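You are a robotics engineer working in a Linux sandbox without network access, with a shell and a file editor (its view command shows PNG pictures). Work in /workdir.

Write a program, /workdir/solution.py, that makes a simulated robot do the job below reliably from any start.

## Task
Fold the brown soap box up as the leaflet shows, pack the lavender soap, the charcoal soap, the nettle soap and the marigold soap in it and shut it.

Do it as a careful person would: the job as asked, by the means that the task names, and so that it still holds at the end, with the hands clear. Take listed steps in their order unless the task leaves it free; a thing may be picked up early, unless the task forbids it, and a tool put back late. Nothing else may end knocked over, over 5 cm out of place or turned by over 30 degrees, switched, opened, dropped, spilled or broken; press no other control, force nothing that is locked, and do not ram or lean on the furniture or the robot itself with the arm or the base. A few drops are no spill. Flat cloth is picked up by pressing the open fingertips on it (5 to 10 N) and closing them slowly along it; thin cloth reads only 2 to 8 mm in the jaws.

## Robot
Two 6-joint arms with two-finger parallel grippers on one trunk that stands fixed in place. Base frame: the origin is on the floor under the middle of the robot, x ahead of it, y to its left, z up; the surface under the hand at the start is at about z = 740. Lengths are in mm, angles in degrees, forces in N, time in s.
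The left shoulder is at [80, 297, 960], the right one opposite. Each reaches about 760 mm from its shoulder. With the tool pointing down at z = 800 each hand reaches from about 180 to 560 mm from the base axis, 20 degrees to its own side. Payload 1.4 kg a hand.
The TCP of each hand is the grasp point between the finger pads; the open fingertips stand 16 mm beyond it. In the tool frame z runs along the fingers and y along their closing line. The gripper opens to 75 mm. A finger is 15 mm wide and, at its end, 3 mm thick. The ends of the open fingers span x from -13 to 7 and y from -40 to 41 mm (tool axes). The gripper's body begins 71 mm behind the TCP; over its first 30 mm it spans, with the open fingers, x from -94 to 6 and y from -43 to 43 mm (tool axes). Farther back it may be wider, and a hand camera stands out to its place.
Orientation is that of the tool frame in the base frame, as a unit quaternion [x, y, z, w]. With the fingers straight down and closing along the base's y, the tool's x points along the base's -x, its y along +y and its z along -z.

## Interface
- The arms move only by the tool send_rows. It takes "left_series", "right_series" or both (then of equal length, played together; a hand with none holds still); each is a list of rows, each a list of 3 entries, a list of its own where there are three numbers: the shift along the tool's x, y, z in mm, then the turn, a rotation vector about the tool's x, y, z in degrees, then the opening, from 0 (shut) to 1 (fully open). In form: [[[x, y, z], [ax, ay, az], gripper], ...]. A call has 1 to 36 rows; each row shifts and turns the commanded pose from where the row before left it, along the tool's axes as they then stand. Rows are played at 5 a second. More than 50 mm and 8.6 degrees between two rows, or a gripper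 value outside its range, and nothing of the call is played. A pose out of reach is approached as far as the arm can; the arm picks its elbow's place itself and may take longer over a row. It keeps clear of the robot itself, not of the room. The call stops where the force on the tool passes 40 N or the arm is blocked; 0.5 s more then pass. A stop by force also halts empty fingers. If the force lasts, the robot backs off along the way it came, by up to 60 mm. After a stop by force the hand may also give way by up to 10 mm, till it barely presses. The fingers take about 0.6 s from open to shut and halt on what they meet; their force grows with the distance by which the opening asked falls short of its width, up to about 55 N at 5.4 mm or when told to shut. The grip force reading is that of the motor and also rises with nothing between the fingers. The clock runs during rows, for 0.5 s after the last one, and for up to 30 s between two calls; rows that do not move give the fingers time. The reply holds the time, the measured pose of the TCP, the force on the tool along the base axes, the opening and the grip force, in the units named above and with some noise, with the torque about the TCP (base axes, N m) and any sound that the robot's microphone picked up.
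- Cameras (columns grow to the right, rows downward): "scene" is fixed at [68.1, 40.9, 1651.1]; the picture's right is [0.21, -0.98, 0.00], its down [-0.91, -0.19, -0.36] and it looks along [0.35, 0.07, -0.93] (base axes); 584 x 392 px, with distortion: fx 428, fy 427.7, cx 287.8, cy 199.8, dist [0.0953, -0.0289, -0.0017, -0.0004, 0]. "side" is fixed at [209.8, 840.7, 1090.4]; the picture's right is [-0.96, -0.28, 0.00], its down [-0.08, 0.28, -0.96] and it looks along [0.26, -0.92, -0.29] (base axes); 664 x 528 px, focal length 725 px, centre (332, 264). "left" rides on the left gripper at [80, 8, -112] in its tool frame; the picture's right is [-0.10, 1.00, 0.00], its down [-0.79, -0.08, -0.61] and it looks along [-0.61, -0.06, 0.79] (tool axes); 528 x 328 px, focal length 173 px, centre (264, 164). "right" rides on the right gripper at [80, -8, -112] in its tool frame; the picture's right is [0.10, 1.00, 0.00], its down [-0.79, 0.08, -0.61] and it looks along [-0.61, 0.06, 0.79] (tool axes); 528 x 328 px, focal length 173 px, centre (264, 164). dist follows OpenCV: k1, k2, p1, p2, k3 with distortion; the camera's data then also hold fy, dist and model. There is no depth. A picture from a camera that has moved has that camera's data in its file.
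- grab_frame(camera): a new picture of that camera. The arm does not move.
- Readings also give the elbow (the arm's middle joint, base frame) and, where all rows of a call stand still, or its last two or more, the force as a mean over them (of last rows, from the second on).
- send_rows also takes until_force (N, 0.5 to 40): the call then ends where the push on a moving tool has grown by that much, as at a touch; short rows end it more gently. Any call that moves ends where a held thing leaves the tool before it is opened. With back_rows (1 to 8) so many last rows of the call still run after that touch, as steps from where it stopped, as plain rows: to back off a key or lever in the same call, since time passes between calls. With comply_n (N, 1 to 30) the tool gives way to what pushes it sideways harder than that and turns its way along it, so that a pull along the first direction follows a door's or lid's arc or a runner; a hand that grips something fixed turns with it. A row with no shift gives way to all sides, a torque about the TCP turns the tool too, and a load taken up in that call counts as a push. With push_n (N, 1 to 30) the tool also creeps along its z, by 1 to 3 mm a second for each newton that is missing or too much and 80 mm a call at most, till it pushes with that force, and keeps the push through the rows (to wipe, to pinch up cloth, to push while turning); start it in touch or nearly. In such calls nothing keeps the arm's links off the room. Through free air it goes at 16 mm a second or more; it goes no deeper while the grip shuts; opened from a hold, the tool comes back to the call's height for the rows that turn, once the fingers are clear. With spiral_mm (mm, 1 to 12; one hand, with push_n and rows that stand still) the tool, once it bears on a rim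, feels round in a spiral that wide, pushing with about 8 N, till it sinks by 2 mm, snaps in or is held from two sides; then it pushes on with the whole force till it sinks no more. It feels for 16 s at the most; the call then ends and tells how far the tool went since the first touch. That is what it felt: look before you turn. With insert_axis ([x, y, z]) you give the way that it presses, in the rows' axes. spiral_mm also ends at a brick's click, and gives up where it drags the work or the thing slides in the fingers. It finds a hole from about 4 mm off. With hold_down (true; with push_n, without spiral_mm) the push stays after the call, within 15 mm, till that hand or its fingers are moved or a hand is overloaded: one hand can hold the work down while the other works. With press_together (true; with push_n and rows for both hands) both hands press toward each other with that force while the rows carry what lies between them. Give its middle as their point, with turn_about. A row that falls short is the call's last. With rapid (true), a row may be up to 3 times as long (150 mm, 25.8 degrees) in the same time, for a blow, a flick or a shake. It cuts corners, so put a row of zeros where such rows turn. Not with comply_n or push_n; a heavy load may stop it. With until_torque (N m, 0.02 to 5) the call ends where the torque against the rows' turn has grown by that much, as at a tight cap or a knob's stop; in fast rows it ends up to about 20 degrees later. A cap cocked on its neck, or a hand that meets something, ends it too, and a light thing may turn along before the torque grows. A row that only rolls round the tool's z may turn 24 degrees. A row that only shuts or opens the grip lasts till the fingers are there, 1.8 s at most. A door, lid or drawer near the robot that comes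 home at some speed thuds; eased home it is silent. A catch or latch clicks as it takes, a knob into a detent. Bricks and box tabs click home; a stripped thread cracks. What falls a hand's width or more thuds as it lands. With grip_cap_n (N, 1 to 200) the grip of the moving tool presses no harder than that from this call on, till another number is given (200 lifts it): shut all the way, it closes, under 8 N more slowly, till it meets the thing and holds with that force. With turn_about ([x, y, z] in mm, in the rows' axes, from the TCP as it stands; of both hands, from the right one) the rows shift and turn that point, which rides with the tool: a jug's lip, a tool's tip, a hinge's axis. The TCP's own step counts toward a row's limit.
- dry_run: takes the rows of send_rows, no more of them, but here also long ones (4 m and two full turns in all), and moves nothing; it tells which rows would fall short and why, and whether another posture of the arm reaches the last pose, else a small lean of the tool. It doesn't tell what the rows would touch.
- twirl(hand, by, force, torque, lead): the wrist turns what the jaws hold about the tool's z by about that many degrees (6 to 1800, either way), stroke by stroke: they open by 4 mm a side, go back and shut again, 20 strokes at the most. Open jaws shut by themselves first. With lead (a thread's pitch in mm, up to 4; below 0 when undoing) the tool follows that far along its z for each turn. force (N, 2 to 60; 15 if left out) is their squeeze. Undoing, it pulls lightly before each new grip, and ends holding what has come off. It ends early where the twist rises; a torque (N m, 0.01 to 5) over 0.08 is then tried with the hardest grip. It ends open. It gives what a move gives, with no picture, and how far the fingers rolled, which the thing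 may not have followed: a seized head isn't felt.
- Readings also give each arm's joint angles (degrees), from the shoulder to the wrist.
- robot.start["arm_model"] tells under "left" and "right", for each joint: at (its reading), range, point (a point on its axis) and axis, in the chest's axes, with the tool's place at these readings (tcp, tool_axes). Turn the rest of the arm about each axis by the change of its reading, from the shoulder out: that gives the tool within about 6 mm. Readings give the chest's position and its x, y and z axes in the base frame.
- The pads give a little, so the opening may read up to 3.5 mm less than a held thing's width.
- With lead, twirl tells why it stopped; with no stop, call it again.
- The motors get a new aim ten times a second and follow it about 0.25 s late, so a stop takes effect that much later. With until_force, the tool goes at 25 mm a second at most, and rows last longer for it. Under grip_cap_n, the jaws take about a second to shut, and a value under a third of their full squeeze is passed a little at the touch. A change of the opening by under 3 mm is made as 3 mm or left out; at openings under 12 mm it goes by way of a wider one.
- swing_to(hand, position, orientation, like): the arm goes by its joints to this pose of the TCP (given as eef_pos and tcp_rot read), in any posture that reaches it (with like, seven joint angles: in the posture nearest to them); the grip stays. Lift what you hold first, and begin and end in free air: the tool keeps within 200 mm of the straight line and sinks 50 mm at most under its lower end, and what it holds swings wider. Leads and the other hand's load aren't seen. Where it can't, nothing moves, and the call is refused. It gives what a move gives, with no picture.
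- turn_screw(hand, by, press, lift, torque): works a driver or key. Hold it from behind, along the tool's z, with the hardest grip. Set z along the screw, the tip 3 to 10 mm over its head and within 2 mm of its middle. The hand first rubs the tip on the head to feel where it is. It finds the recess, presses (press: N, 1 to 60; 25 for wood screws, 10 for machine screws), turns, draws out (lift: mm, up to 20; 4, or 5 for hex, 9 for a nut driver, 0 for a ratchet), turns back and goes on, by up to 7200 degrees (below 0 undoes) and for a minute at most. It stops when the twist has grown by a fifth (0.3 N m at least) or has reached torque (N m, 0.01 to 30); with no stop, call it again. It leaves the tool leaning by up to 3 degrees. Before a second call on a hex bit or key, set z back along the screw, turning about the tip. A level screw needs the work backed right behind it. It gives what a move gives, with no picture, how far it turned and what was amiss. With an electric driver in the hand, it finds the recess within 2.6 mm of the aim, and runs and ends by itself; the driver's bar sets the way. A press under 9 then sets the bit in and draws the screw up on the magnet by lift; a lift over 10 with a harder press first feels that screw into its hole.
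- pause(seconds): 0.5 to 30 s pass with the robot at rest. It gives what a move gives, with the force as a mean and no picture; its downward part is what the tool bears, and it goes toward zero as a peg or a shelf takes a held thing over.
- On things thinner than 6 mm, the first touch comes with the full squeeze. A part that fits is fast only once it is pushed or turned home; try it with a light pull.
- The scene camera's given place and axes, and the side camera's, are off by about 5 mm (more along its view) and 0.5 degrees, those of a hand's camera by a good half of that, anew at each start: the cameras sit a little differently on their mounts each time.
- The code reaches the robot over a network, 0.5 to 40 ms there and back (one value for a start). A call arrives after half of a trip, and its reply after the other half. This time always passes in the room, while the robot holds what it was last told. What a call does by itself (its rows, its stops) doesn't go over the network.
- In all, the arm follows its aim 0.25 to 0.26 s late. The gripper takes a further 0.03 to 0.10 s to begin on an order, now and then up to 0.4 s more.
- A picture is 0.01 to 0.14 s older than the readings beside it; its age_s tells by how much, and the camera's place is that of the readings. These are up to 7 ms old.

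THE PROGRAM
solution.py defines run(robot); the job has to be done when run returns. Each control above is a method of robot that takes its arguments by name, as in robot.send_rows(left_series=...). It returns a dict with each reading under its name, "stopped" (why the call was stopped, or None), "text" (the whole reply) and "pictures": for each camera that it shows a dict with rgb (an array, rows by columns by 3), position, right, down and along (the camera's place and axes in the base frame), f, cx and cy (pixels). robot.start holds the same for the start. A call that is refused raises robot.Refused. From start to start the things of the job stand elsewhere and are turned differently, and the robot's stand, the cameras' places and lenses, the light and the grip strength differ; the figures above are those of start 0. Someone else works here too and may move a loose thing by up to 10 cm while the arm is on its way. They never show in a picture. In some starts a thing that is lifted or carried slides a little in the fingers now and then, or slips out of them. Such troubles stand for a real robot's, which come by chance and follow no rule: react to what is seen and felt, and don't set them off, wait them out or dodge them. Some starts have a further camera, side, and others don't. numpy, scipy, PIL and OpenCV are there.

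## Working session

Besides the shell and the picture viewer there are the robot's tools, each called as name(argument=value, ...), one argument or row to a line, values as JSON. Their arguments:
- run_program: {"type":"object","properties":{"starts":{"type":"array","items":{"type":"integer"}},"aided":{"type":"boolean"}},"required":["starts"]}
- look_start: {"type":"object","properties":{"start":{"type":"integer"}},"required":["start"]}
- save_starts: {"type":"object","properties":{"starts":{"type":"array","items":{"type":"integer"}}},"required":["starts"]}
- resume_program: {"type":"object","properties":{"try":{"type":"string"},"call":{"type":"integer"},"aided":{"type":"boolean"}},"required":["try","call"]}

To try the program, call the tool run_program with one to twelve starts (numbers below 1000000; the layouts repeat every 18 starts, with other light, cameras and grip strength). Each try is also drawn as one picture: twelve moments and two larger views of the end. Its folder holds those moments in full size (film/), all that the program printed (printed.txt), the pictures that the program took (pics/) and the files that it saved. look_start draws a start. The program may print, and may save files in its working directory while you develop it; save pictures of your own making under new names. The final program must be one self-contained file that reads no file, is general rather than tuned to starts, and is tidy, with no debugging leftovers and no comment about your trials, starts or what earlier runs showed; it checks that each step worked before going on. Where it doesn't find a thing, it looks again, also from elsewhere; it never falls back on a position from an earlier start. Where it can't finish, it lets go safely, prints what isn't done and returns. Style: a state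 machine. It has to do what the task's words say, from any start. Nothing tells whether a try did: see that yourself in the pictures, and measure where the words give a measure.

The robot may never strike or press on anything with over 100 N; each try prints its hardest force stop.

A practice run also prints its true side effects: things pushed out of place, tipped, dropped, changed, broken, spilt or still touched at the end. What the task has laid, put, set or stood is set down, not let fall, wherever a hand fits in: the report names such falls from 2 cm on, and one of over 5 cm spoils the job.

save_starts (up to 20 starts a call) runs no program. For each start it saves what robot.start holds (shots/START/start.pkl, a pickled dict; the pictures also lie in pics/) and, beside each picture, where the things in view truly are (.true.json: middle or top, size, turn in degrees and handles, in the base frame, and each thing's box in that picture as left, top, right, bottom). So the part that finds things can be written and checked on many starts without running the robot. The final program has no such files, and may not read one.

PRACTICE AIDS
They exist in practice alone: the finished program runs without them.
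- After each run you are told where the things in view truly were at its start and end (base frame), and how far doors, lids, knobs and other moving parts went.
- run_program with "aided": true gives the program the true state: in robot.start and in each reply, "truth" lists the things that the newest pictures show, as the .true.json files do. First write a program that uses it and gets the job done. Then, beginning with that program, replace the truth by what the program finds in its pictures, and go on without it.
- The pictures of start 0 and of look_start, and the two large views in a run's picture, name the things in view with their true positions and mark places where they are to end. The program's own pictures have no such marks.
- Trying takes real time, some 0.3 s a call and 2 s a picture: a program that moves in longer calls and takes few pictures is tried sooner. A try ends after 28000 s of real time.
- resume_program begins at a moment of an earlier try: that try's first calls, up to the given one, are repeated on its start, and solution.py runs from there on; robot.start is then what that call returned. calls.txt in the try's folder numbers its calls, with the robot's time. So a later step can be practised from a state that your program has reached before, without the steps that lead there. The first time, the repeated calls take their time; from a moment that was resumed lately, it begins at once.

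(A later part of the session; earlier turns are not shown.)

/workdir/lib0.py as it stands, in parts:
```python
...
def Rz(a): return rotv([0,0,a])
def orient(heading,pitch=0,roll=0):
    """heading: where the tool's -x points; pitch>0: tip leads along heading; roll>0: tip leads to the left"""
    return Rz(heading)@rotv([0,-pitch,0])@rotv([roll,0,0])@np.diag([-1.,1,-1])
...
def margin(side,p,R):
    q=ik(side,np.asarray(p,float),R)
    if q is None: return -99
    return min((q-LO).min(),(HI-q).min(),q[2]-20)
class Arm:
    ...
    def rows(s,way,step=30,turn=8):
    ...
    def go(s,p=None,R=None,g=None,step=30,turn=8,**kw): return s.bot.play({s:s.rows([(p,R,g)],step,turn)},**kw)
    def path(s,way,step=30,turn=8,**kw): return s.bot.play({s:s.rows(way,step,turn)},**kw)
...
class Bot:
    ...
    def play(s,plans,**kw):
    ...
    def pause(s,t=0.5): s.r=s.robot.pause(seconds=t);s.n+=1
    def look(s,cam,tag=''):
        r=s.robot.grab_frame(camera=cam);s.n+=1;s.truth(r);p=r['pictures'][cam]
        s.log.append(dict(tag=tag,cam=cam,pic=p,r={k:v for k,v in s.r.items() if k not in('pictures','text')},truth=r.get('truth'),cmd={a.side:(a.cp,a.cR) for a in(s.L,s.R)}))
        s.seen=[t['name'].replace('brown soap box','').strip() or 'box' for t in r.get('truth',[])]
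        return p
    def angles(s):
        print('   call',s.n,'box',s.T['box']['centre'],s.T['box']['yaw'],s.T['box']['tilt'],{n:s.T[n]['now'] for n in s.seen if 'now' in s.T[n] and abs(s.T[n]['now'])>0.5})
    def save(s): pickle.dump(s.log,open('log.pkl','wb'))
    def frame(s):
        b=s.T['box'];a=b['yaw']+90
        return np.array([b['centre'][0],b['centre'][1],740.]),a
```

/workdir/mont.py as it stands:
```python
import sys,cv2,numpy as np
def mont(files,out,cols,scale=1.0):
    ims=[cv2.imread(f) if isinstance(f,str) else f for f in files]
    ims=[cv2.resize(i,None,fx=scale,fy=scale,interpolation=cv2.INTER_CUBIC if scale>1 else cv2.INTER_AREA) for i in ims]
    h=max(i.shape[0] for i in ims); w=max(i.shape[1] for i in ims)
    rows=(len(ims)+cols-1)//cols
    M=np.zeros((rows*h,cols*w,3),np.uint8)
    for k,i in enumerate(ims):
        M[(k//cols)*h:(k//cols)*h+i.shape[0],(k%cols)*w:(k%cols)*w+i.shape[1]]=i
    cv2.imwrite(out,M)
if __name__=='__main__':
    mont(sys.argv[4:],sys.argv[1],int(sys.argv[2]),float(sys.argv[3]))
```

View /workdir/v/a.png

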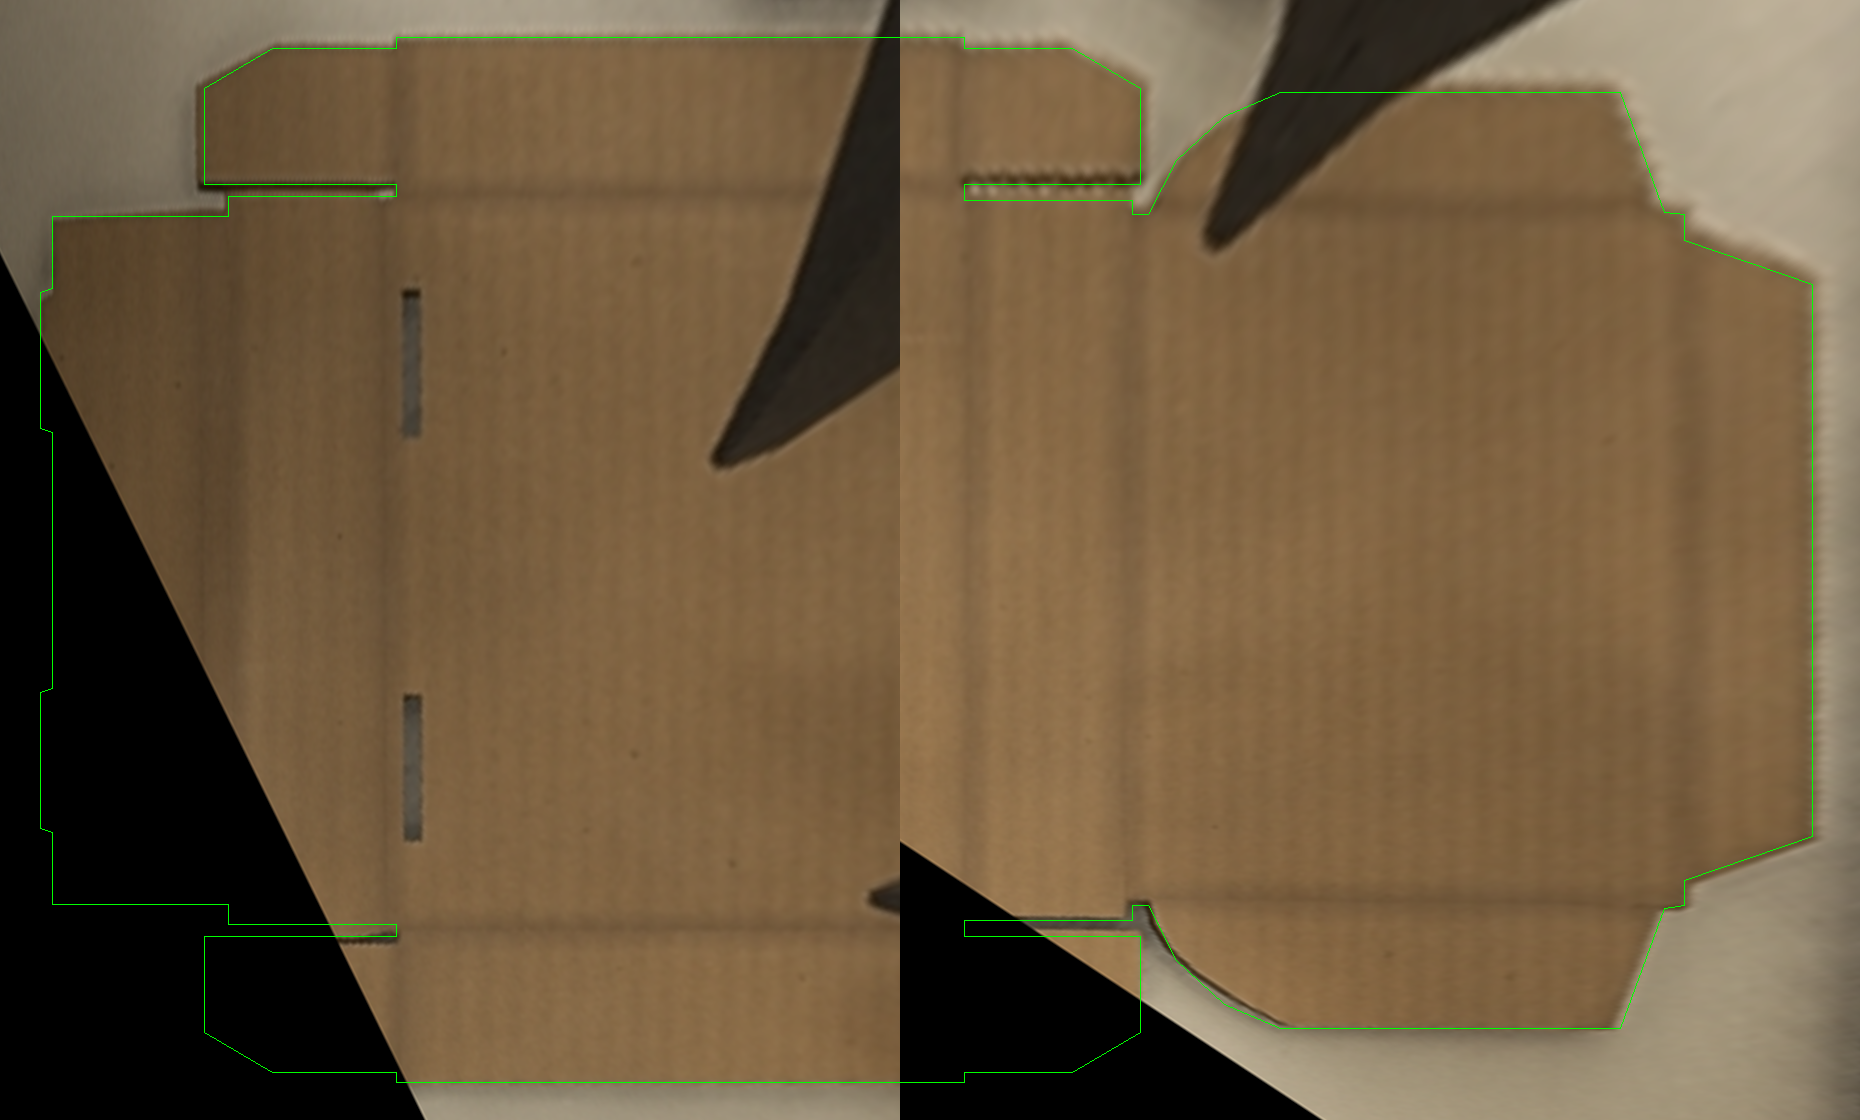

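```bash
cd /workdir; cat >> lib0.py <<'E'
import builtins
_f=open('out.txt','w')
def print(*a): builtins.print(*a,file=_f,flush=True)
class Ctx:
    def __init__(s,robot,off=None):
        s.b=Bot(robot);s.refr();s.off=off or {'right':np.array([-1,-4.5,-2.3]),'left':np.array([2,3,-3.])}
    def refr(s):
        if 'box' not in s.b.T: s.b.look('scene')
        s.o,s.a=s.b.frame()
    def W(s,arm,u,v,z,h,pt=0,ro=0,g=None):
        R=orient(s.a+h,pt,ro);p=s.o+Rz(s.a)@[u,v,z]-16*R[:,2]-s.off[arm.side]
        m=margin(arm.side,p,R)
        if m<3: print('MARGIN',arm.side,(u,v,z,h,pt,ro),m)
        return p,R,g
    def tip(s,arm): return np.round(Rz(-s.a)@(arm.p+16*arm.R[:,2]+s.off[arm.side]-s.o),1)
    def say(s,arm,tag=''):
        c=np.round(Rz(-s.a)@(arm.cp+16*arm.cR[:,2]+s.off[arm.side]-s.o),1)
        print(tag,arm.side[0],'n',s.b.n,'cmd',c,'tip',s.tip(arm),'F',np.round(Rz(-s.a)@arm.F,1),'w',s.b.r[arm.side+'_width'])
    def see(s,*cams):
        seen=set()
        for c in cams or('side',): s.b.look(c,s.b.n);seen|=set(s.b.seen)
        s.b.seen=sorted(seen);s.b.angles()
E
cat > e2.py <<'E'
def run(robot):
    c=Ctx(robot);b=c.b;L,R=b.L,b.R;W=c.W
    b.play({L:L.rows([W(L,0,50,60,-30,0,0,0)]),R:R.rows([W(R,0,-145,120,0,0,25,0),W(R,0,-145,40,0,0,25,0)])})
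    for z in(10,4,0,-4,-8):
        L.go(*W(L,0,50,z,-30),step=10);b.pause();c.say(L)
    for z in(10,2,-2,-4):
        R.go(*W(R,0,-142,z,0,0,25),step=10);b.pause();c.say(R)
    c.see('right','side')
    for v,z in((-134,-2),(-128,-2),(-124,-2),(-122,3),(-121,8),(-118,13),(-112,18),(-104,22),(-96,25)):
        R.go(*W(R,0,v,z,0,0,25),step=3);c.say(R);c.see('right')
    b.save()
E
cat lib0.py e2.py > solution.py
```

```text
(no output)
```

run_program(
  starts=[0],
  aided=true,
)

```text
start 0: the program ran to its end; ended at 28 s after 39 calls; force stops 0; side effects: soap box is still touched; picture: runs/004_start0/film.png
truly, at the start (base frame, mm): brown soap box middle [325.0, 96.0, 741.0], turned -82.0 degrees; lavender soap middle [343.0, 277.0, 752.0], turned 17.0 degrees; brown soap box inside top [326.0, 96.0, 743.0], turned -82.0 degrees; charcoal soap middle [444.0, 305.0, 752.0], turned -85.0 degrees; nettle soap middle [276.0, -133.0, 752.0], turned -134.0 degrees; marigold soap middle [426.0, -130.0, 752.0], turned 116.0 degrees; brown soap box right side middle [341.0, -14.0, 741.0], turned to 0.0 degrees (shut 90.0, open 0.0); brown soap box right front ear middle [247.0, -28.0, 741.0], turned to 0.0 degrees (shut 90.0, open 0.0); brown soap box right back ear middle [433.0, 0.0, 741.0], turned to 0.0 degrees (shut 90.0, open 0.0); brown soap box front wall middle [232.0, 82.0, 741.0], turned to -0.0 degrees (shut 90.0, open 0.0); brown soap box left side middle [308.0, 206.0, 741.0], turned to 0.0 degrees (shut 90.0, open 0.0); brown soap box wall top middle [209.0, 79.0, 741.0], turned to 0.0 degrees (shut 90.0, open 0.0); brown soap box inner wall middle [187.0, 75.0, 741.0], turned to 0.0 degrees (shut 90.0, open 0.0);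 brown soap box back wall middle [417.0, 110.0, 741.0], turned to -0.0 degrees (shut 90.0, open 0.0); brown soap box left front ear middle [214.0, 192.0, 741.0], turned to 0.0 degrees (shut 90.0, open 0.0); brown soap box left back ear middle [400.0, 219.0, 741.0], turned to 0.0 degrees (shut 90.0, open 0.0)
truly, at the end (base frame, mm): brown soap box middle [325.0, 96.0, 741.0], turned -82.0 degrees; lavender soap middle [343.0, 277.0, 752.0], turned 17.0 degrees; brown soap box inside top [326.0, 96.0, 743.0], turned -82.0 degrees; charcoal soap middle [444.0, 305.0, 752.0], turned -85.0 degrees; nettle soap middle [276.0, -133.0, 752.0], turned -134.0 degrees; marigold soap middle [426.0, -130.0, 752.0], turned 116.0 degrees; brown soap box right side middle [341.0, -14.0, 741.0], turned to -0.0 degrees (shut 90.0, open 0.0); brown soap box left side middle [308.0, 206.0, 741.0], turned to 0.0 degrees (shut 90.0, open 0.0); brown soap box right back ear middle [433.0, 0.0, 742.0], turned to 0.0 degrees (shut 90.0, open 0.0); brown soap box right front ear middle [247.0, -28.0, 742.0], turned to 0.0 degrees (shut 90.0, open 0.0); brown soap box front wall middle [232.0, 82.0, 741.0], turned to 0.0 degrees (shut 90.0, open 0.0); brown soap box back wall middle [417.0, 110.0, 741.0], turned to 0.0 degrees (shut 90.0, open 0.0); brown soap box left back ear middle [400.0, 219.0, 741.0], turned to 0.0 degrees (shut 90.0, open 0.0); brown soap box left front ear middle [214.0, 192.0, 742.0], turned to 0.0 degrees (shut 90.0, open 0.0); brown soap box wall top middle [209.0, 79.0, 742.0], turned to -0.0 degrees (shut 90.0, open 0.0); brown soap box inner wall middle [187.0, 76.0, 742.0], turned to -0.0 degrees (shut 90.0, open 0.0)
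truly, parts that move: brown soap box right side turns from 90 (shut) to 0 (open) degrees: 0 at the start, 0 to 0 on the way, -0 at the end; brown soap box right front ear turns from 90 (shut) to 0 (open) degrees: 0 at the start, 0 to 0 on the way, 0 at the end; brown soap box right back ear turns from 90 (shut) to 0 (open) degrees: 0 at the start, 0 to 0 on the way, 0 at the end; brown soap box front wall turns from 90 (shut) to 0 (open) degrees: -0 at the start, -0 to -0 on the way, 0 at the end; brown soap box left side turns from 90 (shut) to 0 (open) degrees: 0 at the start, 0 to 0 on the way, 0 at the end; brown soap box wall top turns from 90 (shut) to 0 (open) degrees: 0 at the start, 0 to 0 on the way, -0 at the end; brown soap box inner wall turns from 90 (shut) to 0 (open) degrees: 0 at the start, 0 to 0 on the way, -0 at the end; brown soap box back wall turns from 90 (shut) to 0 (open) degrees: -0 at the start, -0 to -0 on the way, 0 at the end
```

```bash
cd /workdir; cat > last.sh <<'E'
#!/bin/bash
# last.sh [cols scale filter]: print out.txt of the newest run and tile its pictures
D=$(ls -d runs/*/ | sort -V | tail -1); echo $D; cat $D/out.txt 2>/dev/null| cut -c1-230; tail -5 $D/printed.txt | cut -c1-300
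if [ -n "$1" ]; then F=$(ls $D/pics/*.png | grep -v '/000_' | grep -E "${3:-png}"); echo $F | sed "s#$D/pics/##g"; python3 mont.py v/a.png $1 $2 $F; fi
E
chmod +x last.sh; ./last.sh 4 0.7
```

```text
runs/004_start0/
 l n 3 cmd [ 0. 50. 10.] tip [ 0.4 49.2 12.5] F [0.2 0.1 0.9] w 0.0
 l n 5 cmd [ 0. 50.  4.] tip [ 0.  49.3  6. ] F [-0.2 -0.2  0.8] w 0.0
 l n 7 cmd [ 0. 50.  0.] tip [ 0.2 49.1  2.4] F [0.3 0.2 0.6] w 0.0
 l n 9 cmd [ 0. 50. -4.] tip [ 1.  48.5 -0.4] F [ 1.2 -0.8  2. ] w 0.0
 l n 11 cmd [ 0. 50. -8.] tip [ 1.1 48.5 -0.7] F [0.2 0.5 4.9] w 0.0
 r n 13 cmd [  -0. -142.   10.] tip [   0.9 -143.5   12. ] F [-0.4 -0.5  0.7] w 0.0
 r n 15 cmd [  -0. -142.    2.] tip [   1.2 -143.3    4.4] F [ 0.1 -0.   0.7] w 0.0
 r n 17 cmd [  -0. -142.   -2.] tip [   1.  -142.9   -0.3] F [ 0.7 -0.   0.5] w 0.0
 r n 19 cmd [  -0. -142.   -4.] tip [   2.  -142.7   -0.9] F [ 0.2 -0.2  0.9] w 0.0
   call 21 box [325.0, 96.0, 741.0] -82.0 0 {}
 r n 22 cmd [  -0. -134.   -2.] tip [  -0.4 -135.4   -0.8] F [-6.9 -3.3  2.3] w 0.0
   call 23 box [325.0, 96.0, 741.0] -82.0 0 {}
 r n 24 cmd [   0. -128.   -2.] tip [  -0.3 -132.    -0.4] F [-1.6 -2.5  0.4] w 0.0
   call 25 box [325.0, 96.0, 741.0] -82.0 0 {}
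 r n 26 cmd [  -0. -124.   -2.] tip [  -0.3 -131.3   -0.6] F [-2.2 -3.8  1.5] w 0.0
   call 27 box [325.0, 96.0, 741.0] -82.0 0 {}
 r n 28 cmd [   0. -122.    3.] tip [-1.000e-01 -1.305e+02  7.000e-01] F [ 0.3 -1.9  0.2] w 0.0
   call 29 box [325.0, 96.0, 741.0] -82.0 0 {}
 r n 30 cmd [  -0. -121.    8.] tip [  -1.4 -126.3    3.1] F [ 0.2 -0.2 -1.2] w 0.0
   call 31 box [325.0, 96.0, 741.0] -82.0 0 {}
 r n 32 cmd [   0. -118.   13.] tip [  -0.9 -122.7    7.9] F [ 0.3  0.3 -1.3] w 0.0
   call 33 box [325.0, 96.0, 741.0] -82.0 0 {}
 r n 34 cmd [  -0. -112.   18.] tip [  -1.  -116.3   13.3] F [-0.6 -0.4 -0.5] w 0.0
   call 35 box [325.0, 96.0, 741.0] -82.0 0 {}
 r n 36 cmd [  -0. -104.   22.] tip [  -1.2 -108.4   17.1] F [-0.7 -0.5 -0.7] w 0.0
   call 37 box [325.0, 96.0, 741.0] -82.0 0 {}
 r n 38 cmd [ -0. -96.  25.] tip [ -0.7 -99.3  21.8] F [ 1.1 -0.8  0.6] w 0.0
   call 39 box [325.0, 96.0, 741.0] -82.0 0 {}
023_right.png 024_side.png 026_right.png 029_right.png 031_right.png 033_right.png 035_right.png 037_right.png 039_right.png 042_right.png 044_right.png
```

```bash
cd /workdir; python3 - <<'E'
import cv2
from mont import mont
P='runs/004_start0/pics/'
ims=[cv2.imread(P+f)[90:220,190:340] for f in('023_right.png','026_right.png','029_right.png','031_right.png','033_right.png','035_right.png','037_right.png')]
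ims.append(cv2.imread(P+'024_side.png')[240:370,340:490])
mont(ims,'v/a.png',4,3)
E
```

```text
(no output)
```

View /workdir/v/a.png

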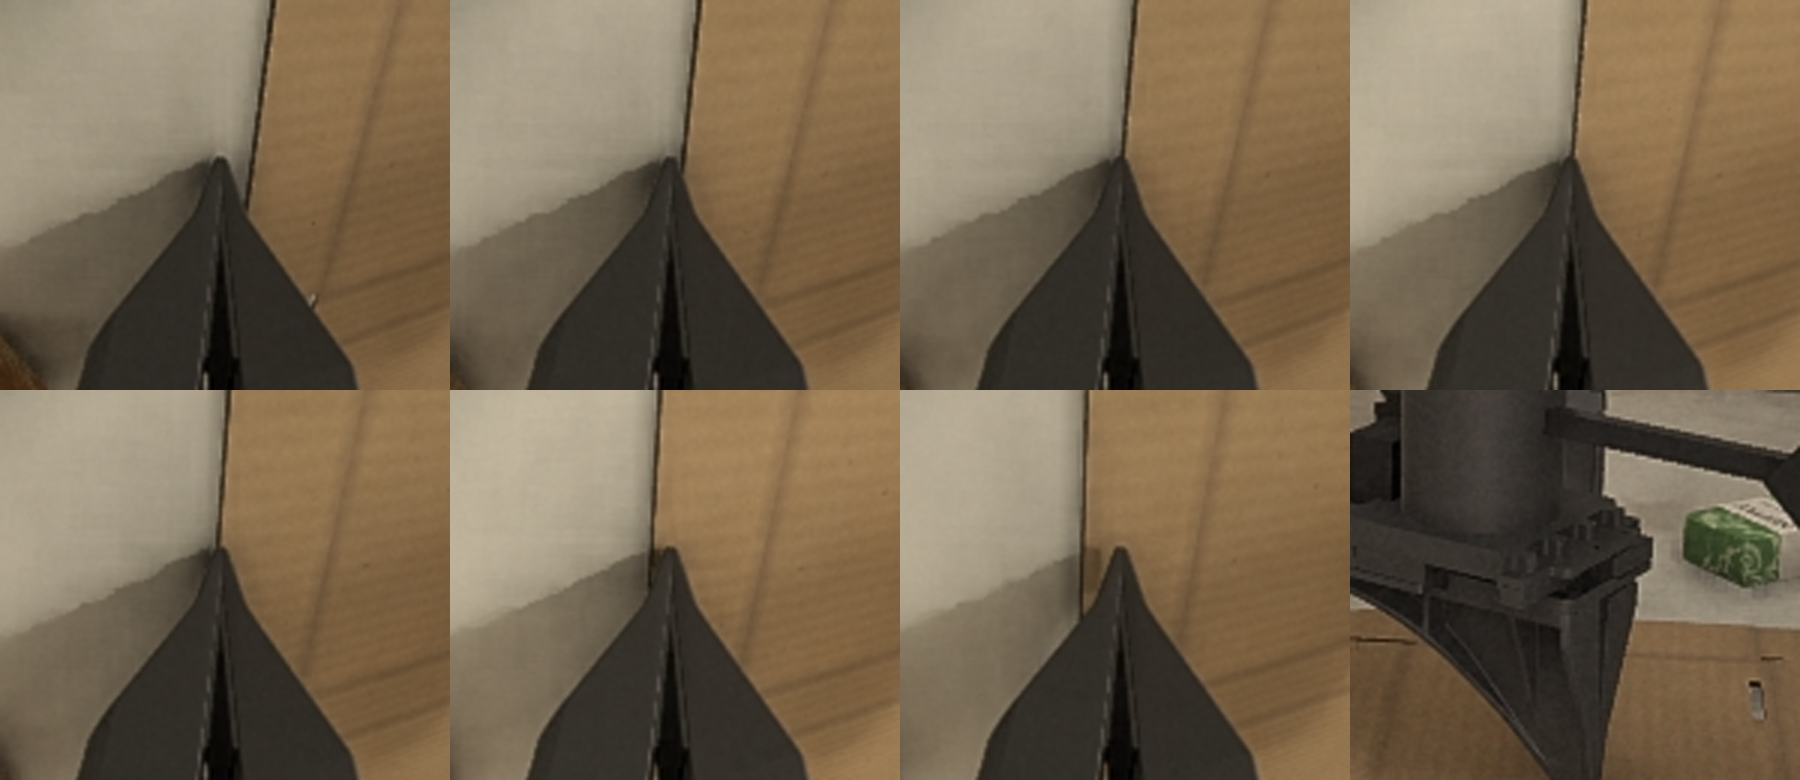

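```bash
cd /workdir; python3 - <<'E'
s=open('lib0.py').read()
s=s.replace("""    def W(s,arm,u,v,z,h,pt=0,ro=0,g=None):
        R=orient(s.a+h,pt,ro);p=s.o+Rz(s.a)@[u,v,z]-16*R[:,2]-s.off[arm.side]""","""    def W(s,arm,u,v,z,h,pt=0,ro=0,g=None,y=0,x=0):
        arm.pt=np.array([x,y,16.])
        R=orient(s.a+h,pt,ro);p=s.o+Rz(s.a)@[u,v,z]-R@arm.pt-s.off[arm.side]""")
s=s.replace("arm.p+16*arm.R[:,2]","arm.p+arm.R@arm.pt").replace("arm.cp+16*arm.cR[:,2]","arm.cp+arm.cR@arm.pt")
s=s.replace("import builtins","import builtins\nnp.set_printoptions(suppress=True,linewidth=200)")
open('lib0.py','w').write(s)
E
cat > e2.py <<'E'
def run(robot):
    c=Ctx(robot,{'right':np.array([-1,-4.5,-1.5]),'left':np.array([2,3,0.])});b=c.b;L,R=b.L,b.R;W=c.W
    b.play({L:L.rows([W(L,0,60,60,-30,0,0,0)]),R:R.rows([W(R,0,-145,120,0,0,15,1,-37.5)])})
    L.go(*W(L,0,60,-15,-30),step=10);b.pause();c.say(L)
    for ro,push in((15,10),(15,22),(40,15)):
        print('--',ro,push)
        w=lambda v,z:W(R,0,v,z,0,0,ro,1,-37.5)
        R.path([w(-145,50),w(-142,10)]);R.go(*w(-140,-4),step=5);c.say(R)
        R.go(*w(-131+push,-3),step=4);c.say(R);c.see('right')
        for dv,z in((0,3),(0,8),(1,14),(4,20)):
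            R.go(*w(-131+push+dv,z),step=3);c.say(R);c.see('right')
        if b.T['right side']['now']>5: break
        R.go(*w(-131+push+dv,50))
    b.save()
E
cat lib0.py e2.py > solution.py
```

```text
(no output)
```

run_program(
  starts=[0],
  aided=true,
)

```text
start 0: the program ran to its end; ended at 34 s after 42 calls; force stops 0; side effects: soap box is still touched; picture: runs/005_start0/film.png
truly, at the start (base frame, mm): brown soap box middle [325.0, 96.0, 741.0], turned -82.0 degrees; lavender soap middle [343.0, 277.0, 752.0], turned 17.0 degrees; brown soap box inside top [326.0, 96.0, 743.0], turned -82.0 degrees; charcoal soap middle [444.0, 305.0, 752.0], turned -85.0 degrees; nettle soap middle [276.0, -133.0, 752.0], turned -134.0 degrees; marigold soap middle [426.0, -130.0, 752.0], turned 116.0 degrees; brown soap box right side middle [341.0, -14.0, 741.0], turned to 0.0 degrees (shut 90.0, open 0.0); brown soap box right front ear middle [247.0, -28.0, 741.0], turned to 0.0 degrees (shut 90.0, open 0.0); brown soap box right back ear middle [433.0, 0.0, 741.0], turned to 0.0 degrees (shut 90.0, open 0.0); brown soap box front wall middle [232.0, 82.0, 741.0], turned to -0.0 degrees (shut 90.0, open 0.0); brown soap box left side middle [308.0, 206.0, 741.0], turned to 0.0 degrees (shut 90.0, open 0.0); brown soap box wall top middle [209.0, 79.0, 741.0], turned to 0.0 degrees (shut 90.0, open 0.0); brown soap box inner wall middle [187.0, 75.0, 741.0], turned to 0.0 degrees (shut 90.0, open 0.0); brown soap box back wall middle [417.0, 110.0, 741.0], turned to -0.0 degrees (shut 90.0, open 0.0); brown soap box left front ear middle [214.0, 192.0, 741.0], turned to 0.0 degrees (shut 90.0, open 0.0); brown soap box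 left back ear middle [400.0, 219.0, 741.0], turned to 0.0 degrees (shut 90.0, open 0.0)
truly, at the end (base frame, mm): brown soap box middle [325.0, 97.0, 741.0], turned -82.0 degrees; lavender soap middle [343.0, 277.0, 752.0], turned 17.0 degrees; brown soap box inside top [326.0, 97.0, 743.0], turned -82.0 degrees; charcoal soap middle [444.0, 305.0, 752.0], turned -85.0 degrees; nettle soap middle [276.0, -133.0, 752.0], turned -134.0 degrees; marigold soap middle [426.0, -130.0, 752.0], turned 116.0 degrees; brown soap box left side middle [308.0, 207.0, 741.0], turned to 0.0 degrees (shut 90.0, open 0.0); brown soap box right side middle [341.0, -13.0, 741.0], turned to 0.0 degrees (shut 90.0, open 0.0); brown soap box left front ear middle [214.0, 192.0, 742.0], turned to 0.0 degrees (shut 90.0, open 0.0); brown soap box left back ear middle [400.0, 220.0, 742.0], turned to 0.0 degrees (shut 90.0, open 0.0); brown soap box front wall middle [232.0, 83.0, 742.0], turned to 0.0 degrees (shut 90.0, open 0.0); brown soap box back wall middle [417.0, 110.0, 741.0], turned to 0.0 degrees (shut 90.0, open 0.0); brown soap box right back ear middle [433.0, 1.0, 742.0], turned to 0.0 degrees (shut 90.0, open 0.0); brown soap box right front ear middle [247.0, -27.0, 742.0], turned to 0.0 degrees (shut 90.0, open 0.0); brown soap box wall top middle [209.0, 80.0, 742.0], turned to -0.0 degrees (shut 90.0, open 0.0); brown soap box inner wall middle [187.0, 76.0, 742.0], turned to -0.0 degrees (shut 90.0, open 0.0)
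truly, parts that move: brown soap box right side turns from 90 (shut) to 0 (open) degrees: 0 at the start, 0 to 2.7 on the way, 0 at the end; brown soap box right front ear turns from 90 (shut) to 0 (open) degrees: 0 at the start, 0 to 0 on the way, 0 at the end; brown soap box right back ear turns from 90 (shut) to 0 (open) degrees: 0 at the start, 0 to 0 on the way, 0 at the end; brown soap box front wall turns from 90 (shut) to 0 (open) degrees: -0 at the start, -0 to -0 on the way, 0 at the end; brown soap box left side turns from 90 (shut) to 0 (open) degrees: 0 at the start, 0 to 0 on the way, 0 at the end; brown soap box wall top turns from 90 (shut) to 0 (open) degrees: 0 at the start, 0 to 0 on the way, -0 at the end; brown soap box inner wall turns from 90 (shut) to 0 (open) degrees: 0 at the start, 0 to 0 on the way, -0 at the end; brown soap box back wall turns from 90 (shut) to 0 (open) degrees: -0 at the start, -0 to -0 on the way, 0 at the end
```

```bash
cd /workdir; ./last.sh 5 0.6
```

```text
runs/005_start0/
 l n 3 cmd [ -0.  60. -15.] tip [ 0.1 58.6  1.5] F [-2.1  2.  12.3] w 0.0
-- 15 10
 r n 5 cmd [   0. -140.   -4.] tip [   1.6 -141.    -0.3] F [-3.2 -3.5  3.4] w 74.9
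 r n 6 cmd [  -0. -121.   -3.] tip [   0.6 -130.     0. ] F [-4.4 -4.4  2.6] w 74.9
   call 7 box [325.0, 96.0, 741.0] -82.0 0 {}
 r n 8 cmd [  -0. -121.    3.] tip [   1.  -130.3    1.5] F [-2.1 -3.  -1.5] w 74.9
   call 9 box [325.0, 96.0, 741.0] -82.0 0 {'right side': 1.1}
 r n 10 cmd [  -0. -121.    8.] tip [   0.6 -130.3    2.4] F [-0.2 -1.4 -0.6] w 74.9
   call 11 box [325.0, 96.0, 741.0] -82.0 0 {'right side': 1.1}
 r n 12 cmd [  -0. -120.   14.] tip [   1.1 -125.4    8.8] F [ 1.5  1.4 -0.7] w 74.9
   call 13 box [325.0, 96.0, 741.0] -82.0 0 {'right side': 1.1}
 r n 14 cmd [  -0. -117.   20.] tip [   0.2 -122.5   14.7] F [-0.2  0.4 -0.2] w 74.9
   call 15 box [325.0, 96.0, 741.0] -82.0 0 {'right side': 1.1}
   ! 16 ['right hand out of reach, approached as far as the arm can: row 1 (row 1: the arm would meet the other arm; short by 14.0 mm and 0.0 degrees)']
   stopped: None
-- 15 22
 r n 18 cmd [   0. -140.   -4.] tip [   0.1 -135.8    2.9] F [0.4 0.5 0.7] w 74.9
 r n 19 cmd [  -0. -109.   -3.] tip [  -2.2 -129.     0.8] F [-3.  -6.7  2.6] w 74.9
   call 20 box [325.0, 96.0, 741.0] -82.0 0 {}
 r n 21 cmd [  -0. -109.    3.] tip [  -2.1 -128.8    2.2] F [-4.1 -7.6 -1.7] w 74.9
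   call 22 box [325.0, 96.0, 741.0] -82.0 0 {'right side': 1.5}
 r n 23 cmd [  -0. -109.    8.] tip [  -2.1 -128.9    3.1] F [-3.4 -6.6 -2. ] w 74.9
   call 24 box [325.0, 96.0, 741.0] -82.0 0 {'right side': 2.7}
 r n 25 cmd [  -0. -108.   14.] tip [  -4.2 -111.2   14. ] F [ 0.9  0.5 -0.8] w 74.9
   call 26 box [325.0, 96.0, 741.0] -82.0 0 {'right side': 1.1}
 r n 27 cmd [  -0. -105.   20.] tip [  -1.3 -105.6   19.8] F [-0.5  0.1 -0.2] w 74.9
   call 28 box [325.0, 96.0, 741.0] -82.0 0 {'right side': 1.1}
   ! 29 ['right hand out of reach, approached as far as the arm can: row 1 (row 1: the arm would meet the other arm; short by 27.0 mm and 0.0 degrees)']
   stopped: None
-- 40 15
   ! 30 ['right hand out of reach, approached as far as the arm can: row 1 (row 1: the arm would meet the other arm; short by 15.0 mm and 5.0 degrees)']
   stopped: None
 r n 31 cmd [   0. -140.   -4.] tip [   0.7 -136.8    0.7] F [ 3.   1.9 -0.9] w 74.9
 r n 32 cmd [  -0. -116.   -3.] tip [   4.2 -128.4    0.1] F [-1.  -6.5  3.2] w 74.9
   call 33 box [325.0, 97.0, 741.0] -82.0 0 {}
 r n 34 cmd [  -0. -116.    3.] tip [   0.9 -128.6    0.5] F [-0.5 -4.2  1.2] w 74.9
   call 35 box [325.0, 97.0, 741.0] -82.0 0 {}
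 r n 36 cmd [  -0. -116.    8.] tip [  -3.7 -128.8    0.9] F [-0.4 -3.8 -1. ] w 74.9
   call 37 box [325.0, 97.0, 741.0] -82.0 0 {}
 r n 38 cmd [   0. -115.   14.] tip [  -2.7 -118.8   10.3] F [ 0.8 -0.7 -0.4] w 74.9
   call 39 box [325.0, 97.0, 741.0] -82.0 0 {}
 r n 40 cmd [  -0. -112.   20.] tip [  -0.2 -114.2   15.9] F [-0.3 -0.2 -0.8] w 74.9
   call 41 box [325.0, 97.0, 741.0] -82.0 0 {}
008_right.png 011_right.png 013_right.png 015_right.png 017_right.png 023_right.png 025_right.png 028_right.png 030_right.png 032_right.png 038_right.png 040_right.png 042_right.png 044_right.png 047_right.png
```

```bash
cd /workdir; cat > e2.py <<'E'
def run(robot):
    c=Ctx(robot,{'right':np.array([-1,-4.5,-1.5]),'left':np.array([2,3,0.])});b=c.b;L,R=b.L,b.R;W=c.W
    b.play({L:L.rows([W(L,0,75,60,0,0,-15,0)]),R:R.rows([W(R,0,-145,120,0,0,15,1,-37.5)])})
    L.go(*W(L,0,75,-20,0,0,-15),step=10);b.pause();c.say(L)
    for ro,push,zd,step in((15,22,-8,25),(5,22,-8,25),(5,35,-8,8),(30,35,-8,25),(55,30,-8,25)):
        print('--',ro,push,zd,step)
        w=lambda v,z:W(R,0,v,z,0,0,ro,1,-37.5)
        R.path([w(-145,50),w(-145,10)]);R.go(*w(-143,zd),step=5);c.say(R)
        R.go(*w(-131+push,zd),step=6);c.say(R);c.see('right')
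        R.go(*w(-131+push,22),step=step);c.say(R);c.see('right')
        if b.T['right side']['now']>5: break
        R.go(*w(-131,40))
    b.save()
E
cat lib0.py e2.py > solution.py
```

```text
(no output)
```

run_program(
  starts=[0],
  aided=true,
)

```text
start 0: the program ran to its end; ended at 38 s after 38 calls; force stops 0; side effects: soap box is still touched; picture: runs/006_start0/film.png
truly, at the start (base frame, mm): brown soap box middle [325.0, 96.0, 741.0], turned -82.0 degrees; lavender soap middle [343.0, 277.0, 752.0], turned 17.0 degrees; brown soap box inside top [326.0, 96.0, 743.0], turned -82.0 degrees; charcoal soap middle [444.0, 305.0, 752.0], turned -85.0 degrees; nettle soap middle [276.0, -133.0, 752.0], turned -134.0 degrees; marigold soap middle [426.0, -130.0, 752.0], turned 116.0 degrees; brown soap box right side middle [341.0, -14.0, 741.0], turned to 0.0 degrees (shut 90.0, open 0.0); brown soap box right front ear middle [247.0, -28.0, 741.0], turned to 0.0 degrees (shut 90.0, open 0.0); brown soap box right back ear middle [433.0, 0.0, 741.0], turned to 0.0 degrees (shut 90.0, open 0.0); brown soap box front wall middle [232.0, 82.0, 741.0], turned to -0.0 degrees (shut 90.0, open 0.0); brown soap box left side middle [308.0, 206.0, 741.0], turned to 0.0 degrees (shut 90.0, open 0.0); brown soap box wall top middle [209.0, 79.0, 741.0], turned to 0.0 degrees (shut 90.0, open 0.0); brown soap box inner wall middle [187.0, 75.0, 741.0], turned to 0.0 degrees (shut 90.0, open 0.0); brown soap box back wall middle [417.0, 110.0, 741.0], turned to -0.0 degrees (shut 90.0, open 0.0); brown soap box left front ear middle [214.0, 192.0, 741.0], turned to 0.0 degrees (shut 90.0, open 0.0); brown soap box left back ear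 middle [400.0, 219.0, 741.0], turned to 0.0 degrees (shut 90.0, open 0.0)
truly, at the end (base frame, mm): brown soap box middle [325.0, 95.0, 741.0], turned -82.0 degrees; lavender soap middle [343.0, 277.0, 752.0], turned 17.0 degrees; brown soap box inside top [327.0, 95.0, 743.0], turned -82.0 degrees; charcoal soap middle [444.0, 305.0, 752.0], turned -85.0 degrees; nettle soap middle [276.0, -133.0, 752.0], turned -134.0 degrees; marigold soap middle [429.0, -88.0, 752.0], turned 115.0 degrees; brown soap box left side middle [309.0, 205.0, 742.0], turned to 0.4 degrees (shut 90.0, open 0.0); brown soap box right side middle [341.0, -15.0, 742.0], turned to 1.1 degrees (shut 90.0, open 0.0); brown soap box left back ear middle [401.0, 218.0, 742.0], turned to 0.1 degrees (shut 90.0, open 0.0); brown soap box left front ear middle [215.0, 190.0, 742.0], turned to 0.0 degrees (shut 90.0, open 0.0); brown soap box right back ear middle [433.0, -1.0, 742.0], turned to 0.0 degrees (shut 90.0, open 0.0); brown soap box front wall middle [232.0, 81.0, 742.0], turned to 0.0 degrees (shut 90.0, open 0.0); brown soap box back wall middle [418.0, 108.0, 742.0], turned to 0.2 degrees (shut 90.0, open 0.0); brown soap box right front ear middle [247.0, -29.0, 742.0], turned to -0.0 degrees (shut 90.0, open 0.0); brown soap box wall top middle [210.0, 77.0, 742.0], turned to -0.0 degrees (shut 90.0, open 0.0); brown soap box inner wall middle [187.0, 74.0, 742.0], turned to -0.0 degrees (shut 90.0, open 0.0)
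truly, parts that move: brown soap box right side turns from 90 (shut) to 0 (open) degrees: 0 at the start, 0 to 4.3 on the way, 1.1 at the end; brown soap box right front ear turns from 90 (shut) to 0 (open) degrees: 0 at the start, 0 to 0 on the way, -0 at the end; brown soap box right back ear turns from 90 (shut) to 0 (open) degrees: 0 at the start, 0 to 0 on the way, 0 at the end; brown soap box front wall turns from 90 (shut) to 0 (open) degrees: -0 at the start, -0 to -0 on the way, 0 at the end; brown soap box left side turns from 90 (shut) to 0 (open) degrees: 0 at the start, 0 to 0.4 on the way, 0.4 at the end; brown soap box wall top turns from 90 (shut) to 0 (open) degrees: 0 at the start, 0 to 0 on the way, -0 at the end; brown soap box inner wall turns from 90 (shut) to 0 (open) degrees: 0 at the start, 0 to 0 on the way, -0 at the end; brown soap box back wall turns from 90 (shut) to 0 (open) degrees: -0 at the start, -0 to 0.2 on the way, 0.2 at the end
```

```bash
cd /workdir; ./last.sh 5 0.6
```

```text
runs/006_start0/
 l n 3 cmd [  0.  75. -20.] tip [ 1.  74.2  0.8] F [-2.9  6.4 21.1] w 0.0
-- 15 22 -8 25
 r n 5 cmd [  -0. -143.   -8.] tip [   1.3 -143.9   -0.5] F [-1.3 -1.6  3.7] w 74.9
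 r n 6 cmd [  -0. -109.   -8.] tip [   0.7 -131.1   -0.2] F [-2.5 -4.5  1. ] w 74.9
   call 7 box [325.0, 96.0, 741.0] -82.0 0 {}
 r n 8 cmd [  -0. -109.   22.] tip [   0.3 -117.9   16.7] F [ 3.4  0.4 -3.6] w 74.9
   call 9 box [325.0, 96.0, 741.0] -82.0 0 {'right side': 1.1}
-- 5 22 -8 25
 r n 12 cmd [  -0. -143.   -8.] tip [   0.8 -143.1   -0.3] F [-1.1 -0.   5.2] w 74.9
 r n 13 cmd [  -0. -109.   -8.] tip [   0.2 -129.8    0.3] F [-2.8 -7.2  3.4] w 74.9
   call 14 box [325.0, 95.0, 741.0] -82.0 0 {'right side': 1.7}
 r n 15 cmd [  -0. -109.   22.] tip [  -2.4 -117.6   17.7] F [ 0.6  0.4 -1.4] w 74.9
   call 16 box [325.0, 95.0, 741.0] -82.0 0 {'right side': 1.1}
-- 5 35 -8 8
 r n 19 cmd [  -0. -143.   -8.] tip [   1.8 -144.1   -0.4] F [-0.8  0.2  4. ] w 74.9
 r n 20 cmd [ -0. -96.  -8.] tip [   0.1 -129.3    2.9] F [-1.1 -8.5  4.2] w 74.9
   call 21 box [325.0, 95.0, 741.0] -82.0 0 {'right side': 4.3}
 r n 22 cmd [ -0. -96.  22.] tip [  -4.2 -104.8   20.6] F [ 2.4  1.5 -0.5] w 74.9
   call 23 box [325.0, 95.0, 741.0] -82.0 0 {}
-- 30 35 -8 25
 r n 26 cmd [  -0. -143.   -8.] tip [   1.2 -142.3   -0.7] F [-0.9 -1.1  4.6] w 74.9
 r n 27 cmd [ -0. -96.  -8.] tip [   2.6 -128.9   -0.3] F [ -3.3 -11.    9.5] w 74.9
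   call 28 box [325.0, 95.0, 741.0] -82.0 0 {}
 r n 29 cmd [ -0. -96.  22.] tip [  -3.3 -112.3   12.6] F [ 3.8  1.  -4.2] w 74.9
   call 30 box [325.0, 95.0, 741.0] -82.0 0 {'right side': 1.1}
-- 55 30 -8 25
 r n 33 cmd [  -0. -143.   -8.] tip [   6.8 -140.9    2.7] F [-4.3 -1.5  7.7] w 74.6
 r n 34 cmd [   0. -101.   -8.] tip [ 10.2 -98.9   3.9] F [-2.9 -2.   4.1] w 74.9
   call 35 box [325.0, 95.0, 741.0] -82.0 0 {'right side': 1.1}
 r n 36 cmd [   0. -101.   22.] tip [   0.9 -100.9   21.7] F [ 3.1  0.1 -3.4] w 74.9
   call 37 box [325.0, 95.0, 741.0] -82.0 0 {'right side': 1.1}
008_right.png 011_right.png 017_right.png 019_right.png 025_right.png 027_right.png 033_right.png 035_right.png 041_right.png 043_right.png
```

```bash
cd /workdir; python3 - <<'E'
import cv2
from mont import mont
P='runs/006_start0/pics/'
ims=[cv2.imread(P+f)[80:200,150:300] for f in('008_right.png','017_right.png','025_right.png','033_right.png')]
mont(ims,'v/a.png',4,3)
E
ls runs/006_start0/film
```

```text
00_0s.png
01_5s.png
02_5s.png
03_11s.png
04_16s.png
05_22s.png
06_22s.png
07_27s.png
08_33s.png
09_38s.png
10_38s.png
11_38s.png
```

View /workdir/v/a.png

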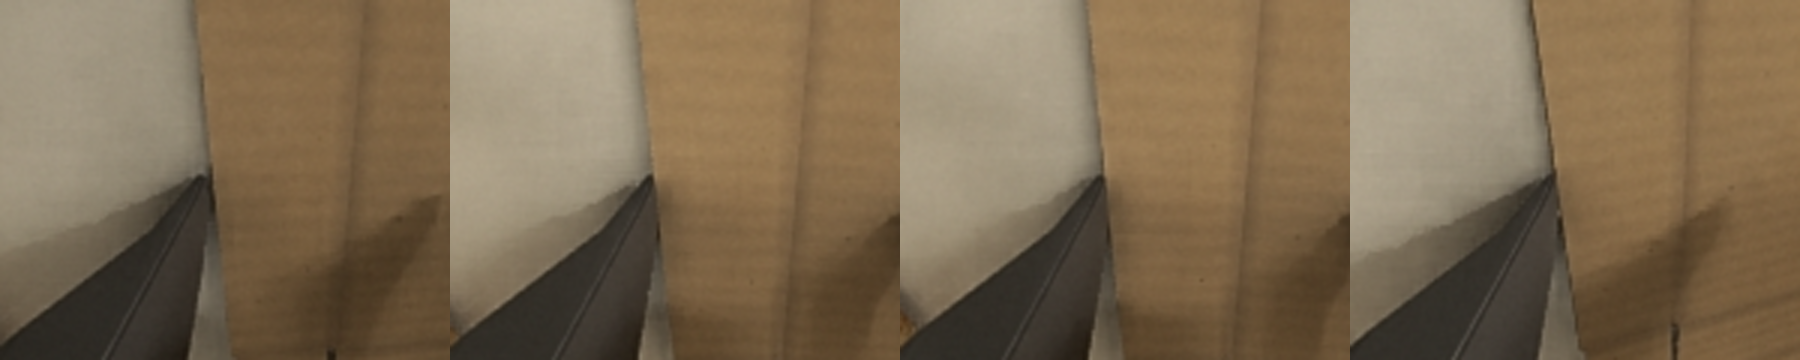

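View /workdir/runs/006_start0/film.png

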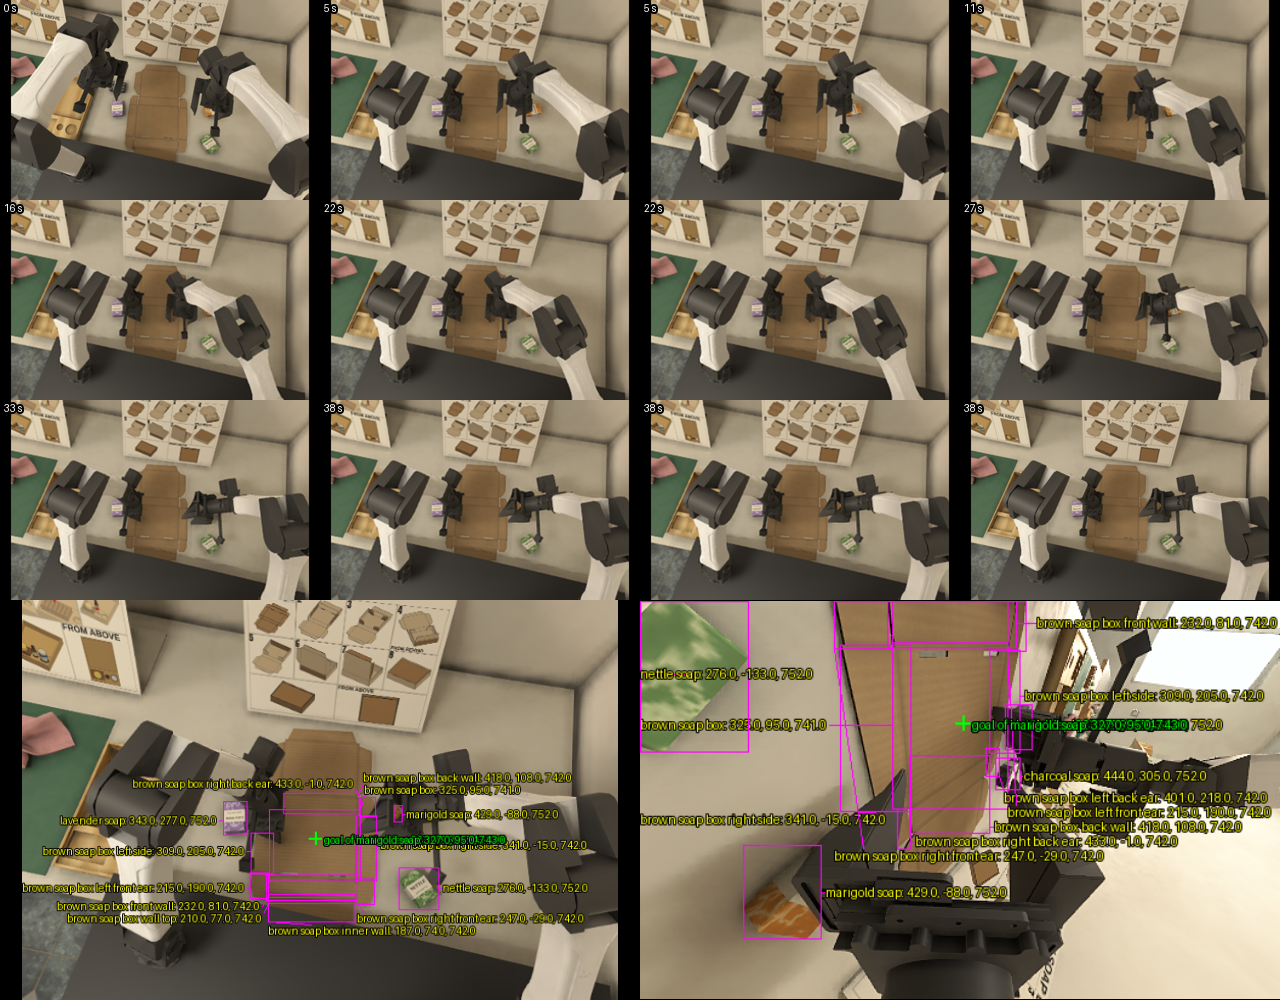

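```bash
cd /workdir; cat > e2.py <<'E'
def run(robot):
    c=Ctx(robot,{'right':np.array([-1,-4.5,-1.5]),'left':np.array([2,3,0.])});b=c.b;L,R=b.L,b.R;W=c.W
    b.play({L:L.rows([W(L,0,75,60,0,0,-15,0)]),R:R.rows([W(R,0,-145,120,0,0,15,1,-37.5)])})
    L.go(*W(L,0,75,-25,0,0,-15),step=10);b.pause();c.say(L)
    def st():
        b.look('right');d=Rz(-c.a)@Rot.from_matrix(R.R@R.cR.T).as_rotvec(degrees=True)
        c.say(R,'ang %.1f droll %.1f'%(b.T['right side']['now'],d[0]))
    for ro,seq in((8,[(-115,-6),(-105,-6),(-95,-6),(-90,-6),(-85,-6),(-80,-6),(-75,-6),(-70,-6),(-65,-6)]),(0,[(-115,-4),(-110,-4),(-110,-1),(-110,2),(-110,4),(-110,6),(-110,8),(-110,10),(-110,12)]),(20,[(-115,-6),(-90,-6),(-80,-6),(-80,-3),(-80,0),(-80,3),(-80,6),(-80,9)])):
        print('--',ro)
        w=lambda v,z:W(R,0,v,z,0,0,ro,1,-37.5)
        R.path([w(-145,40),w(-145,10)]);R.go(*w(-143,-6),step=5)
        for v,z in seq:
            R.go(*w(v,z),step=6);st()
            if c.tip(R)[1]>-120 : break
        if b.T['right side']['now']>5: break
        R.go(*w(-120,40))
    b.save()
E
cat lib0.py e2.py > solution.py
```

```text
(no output)
```

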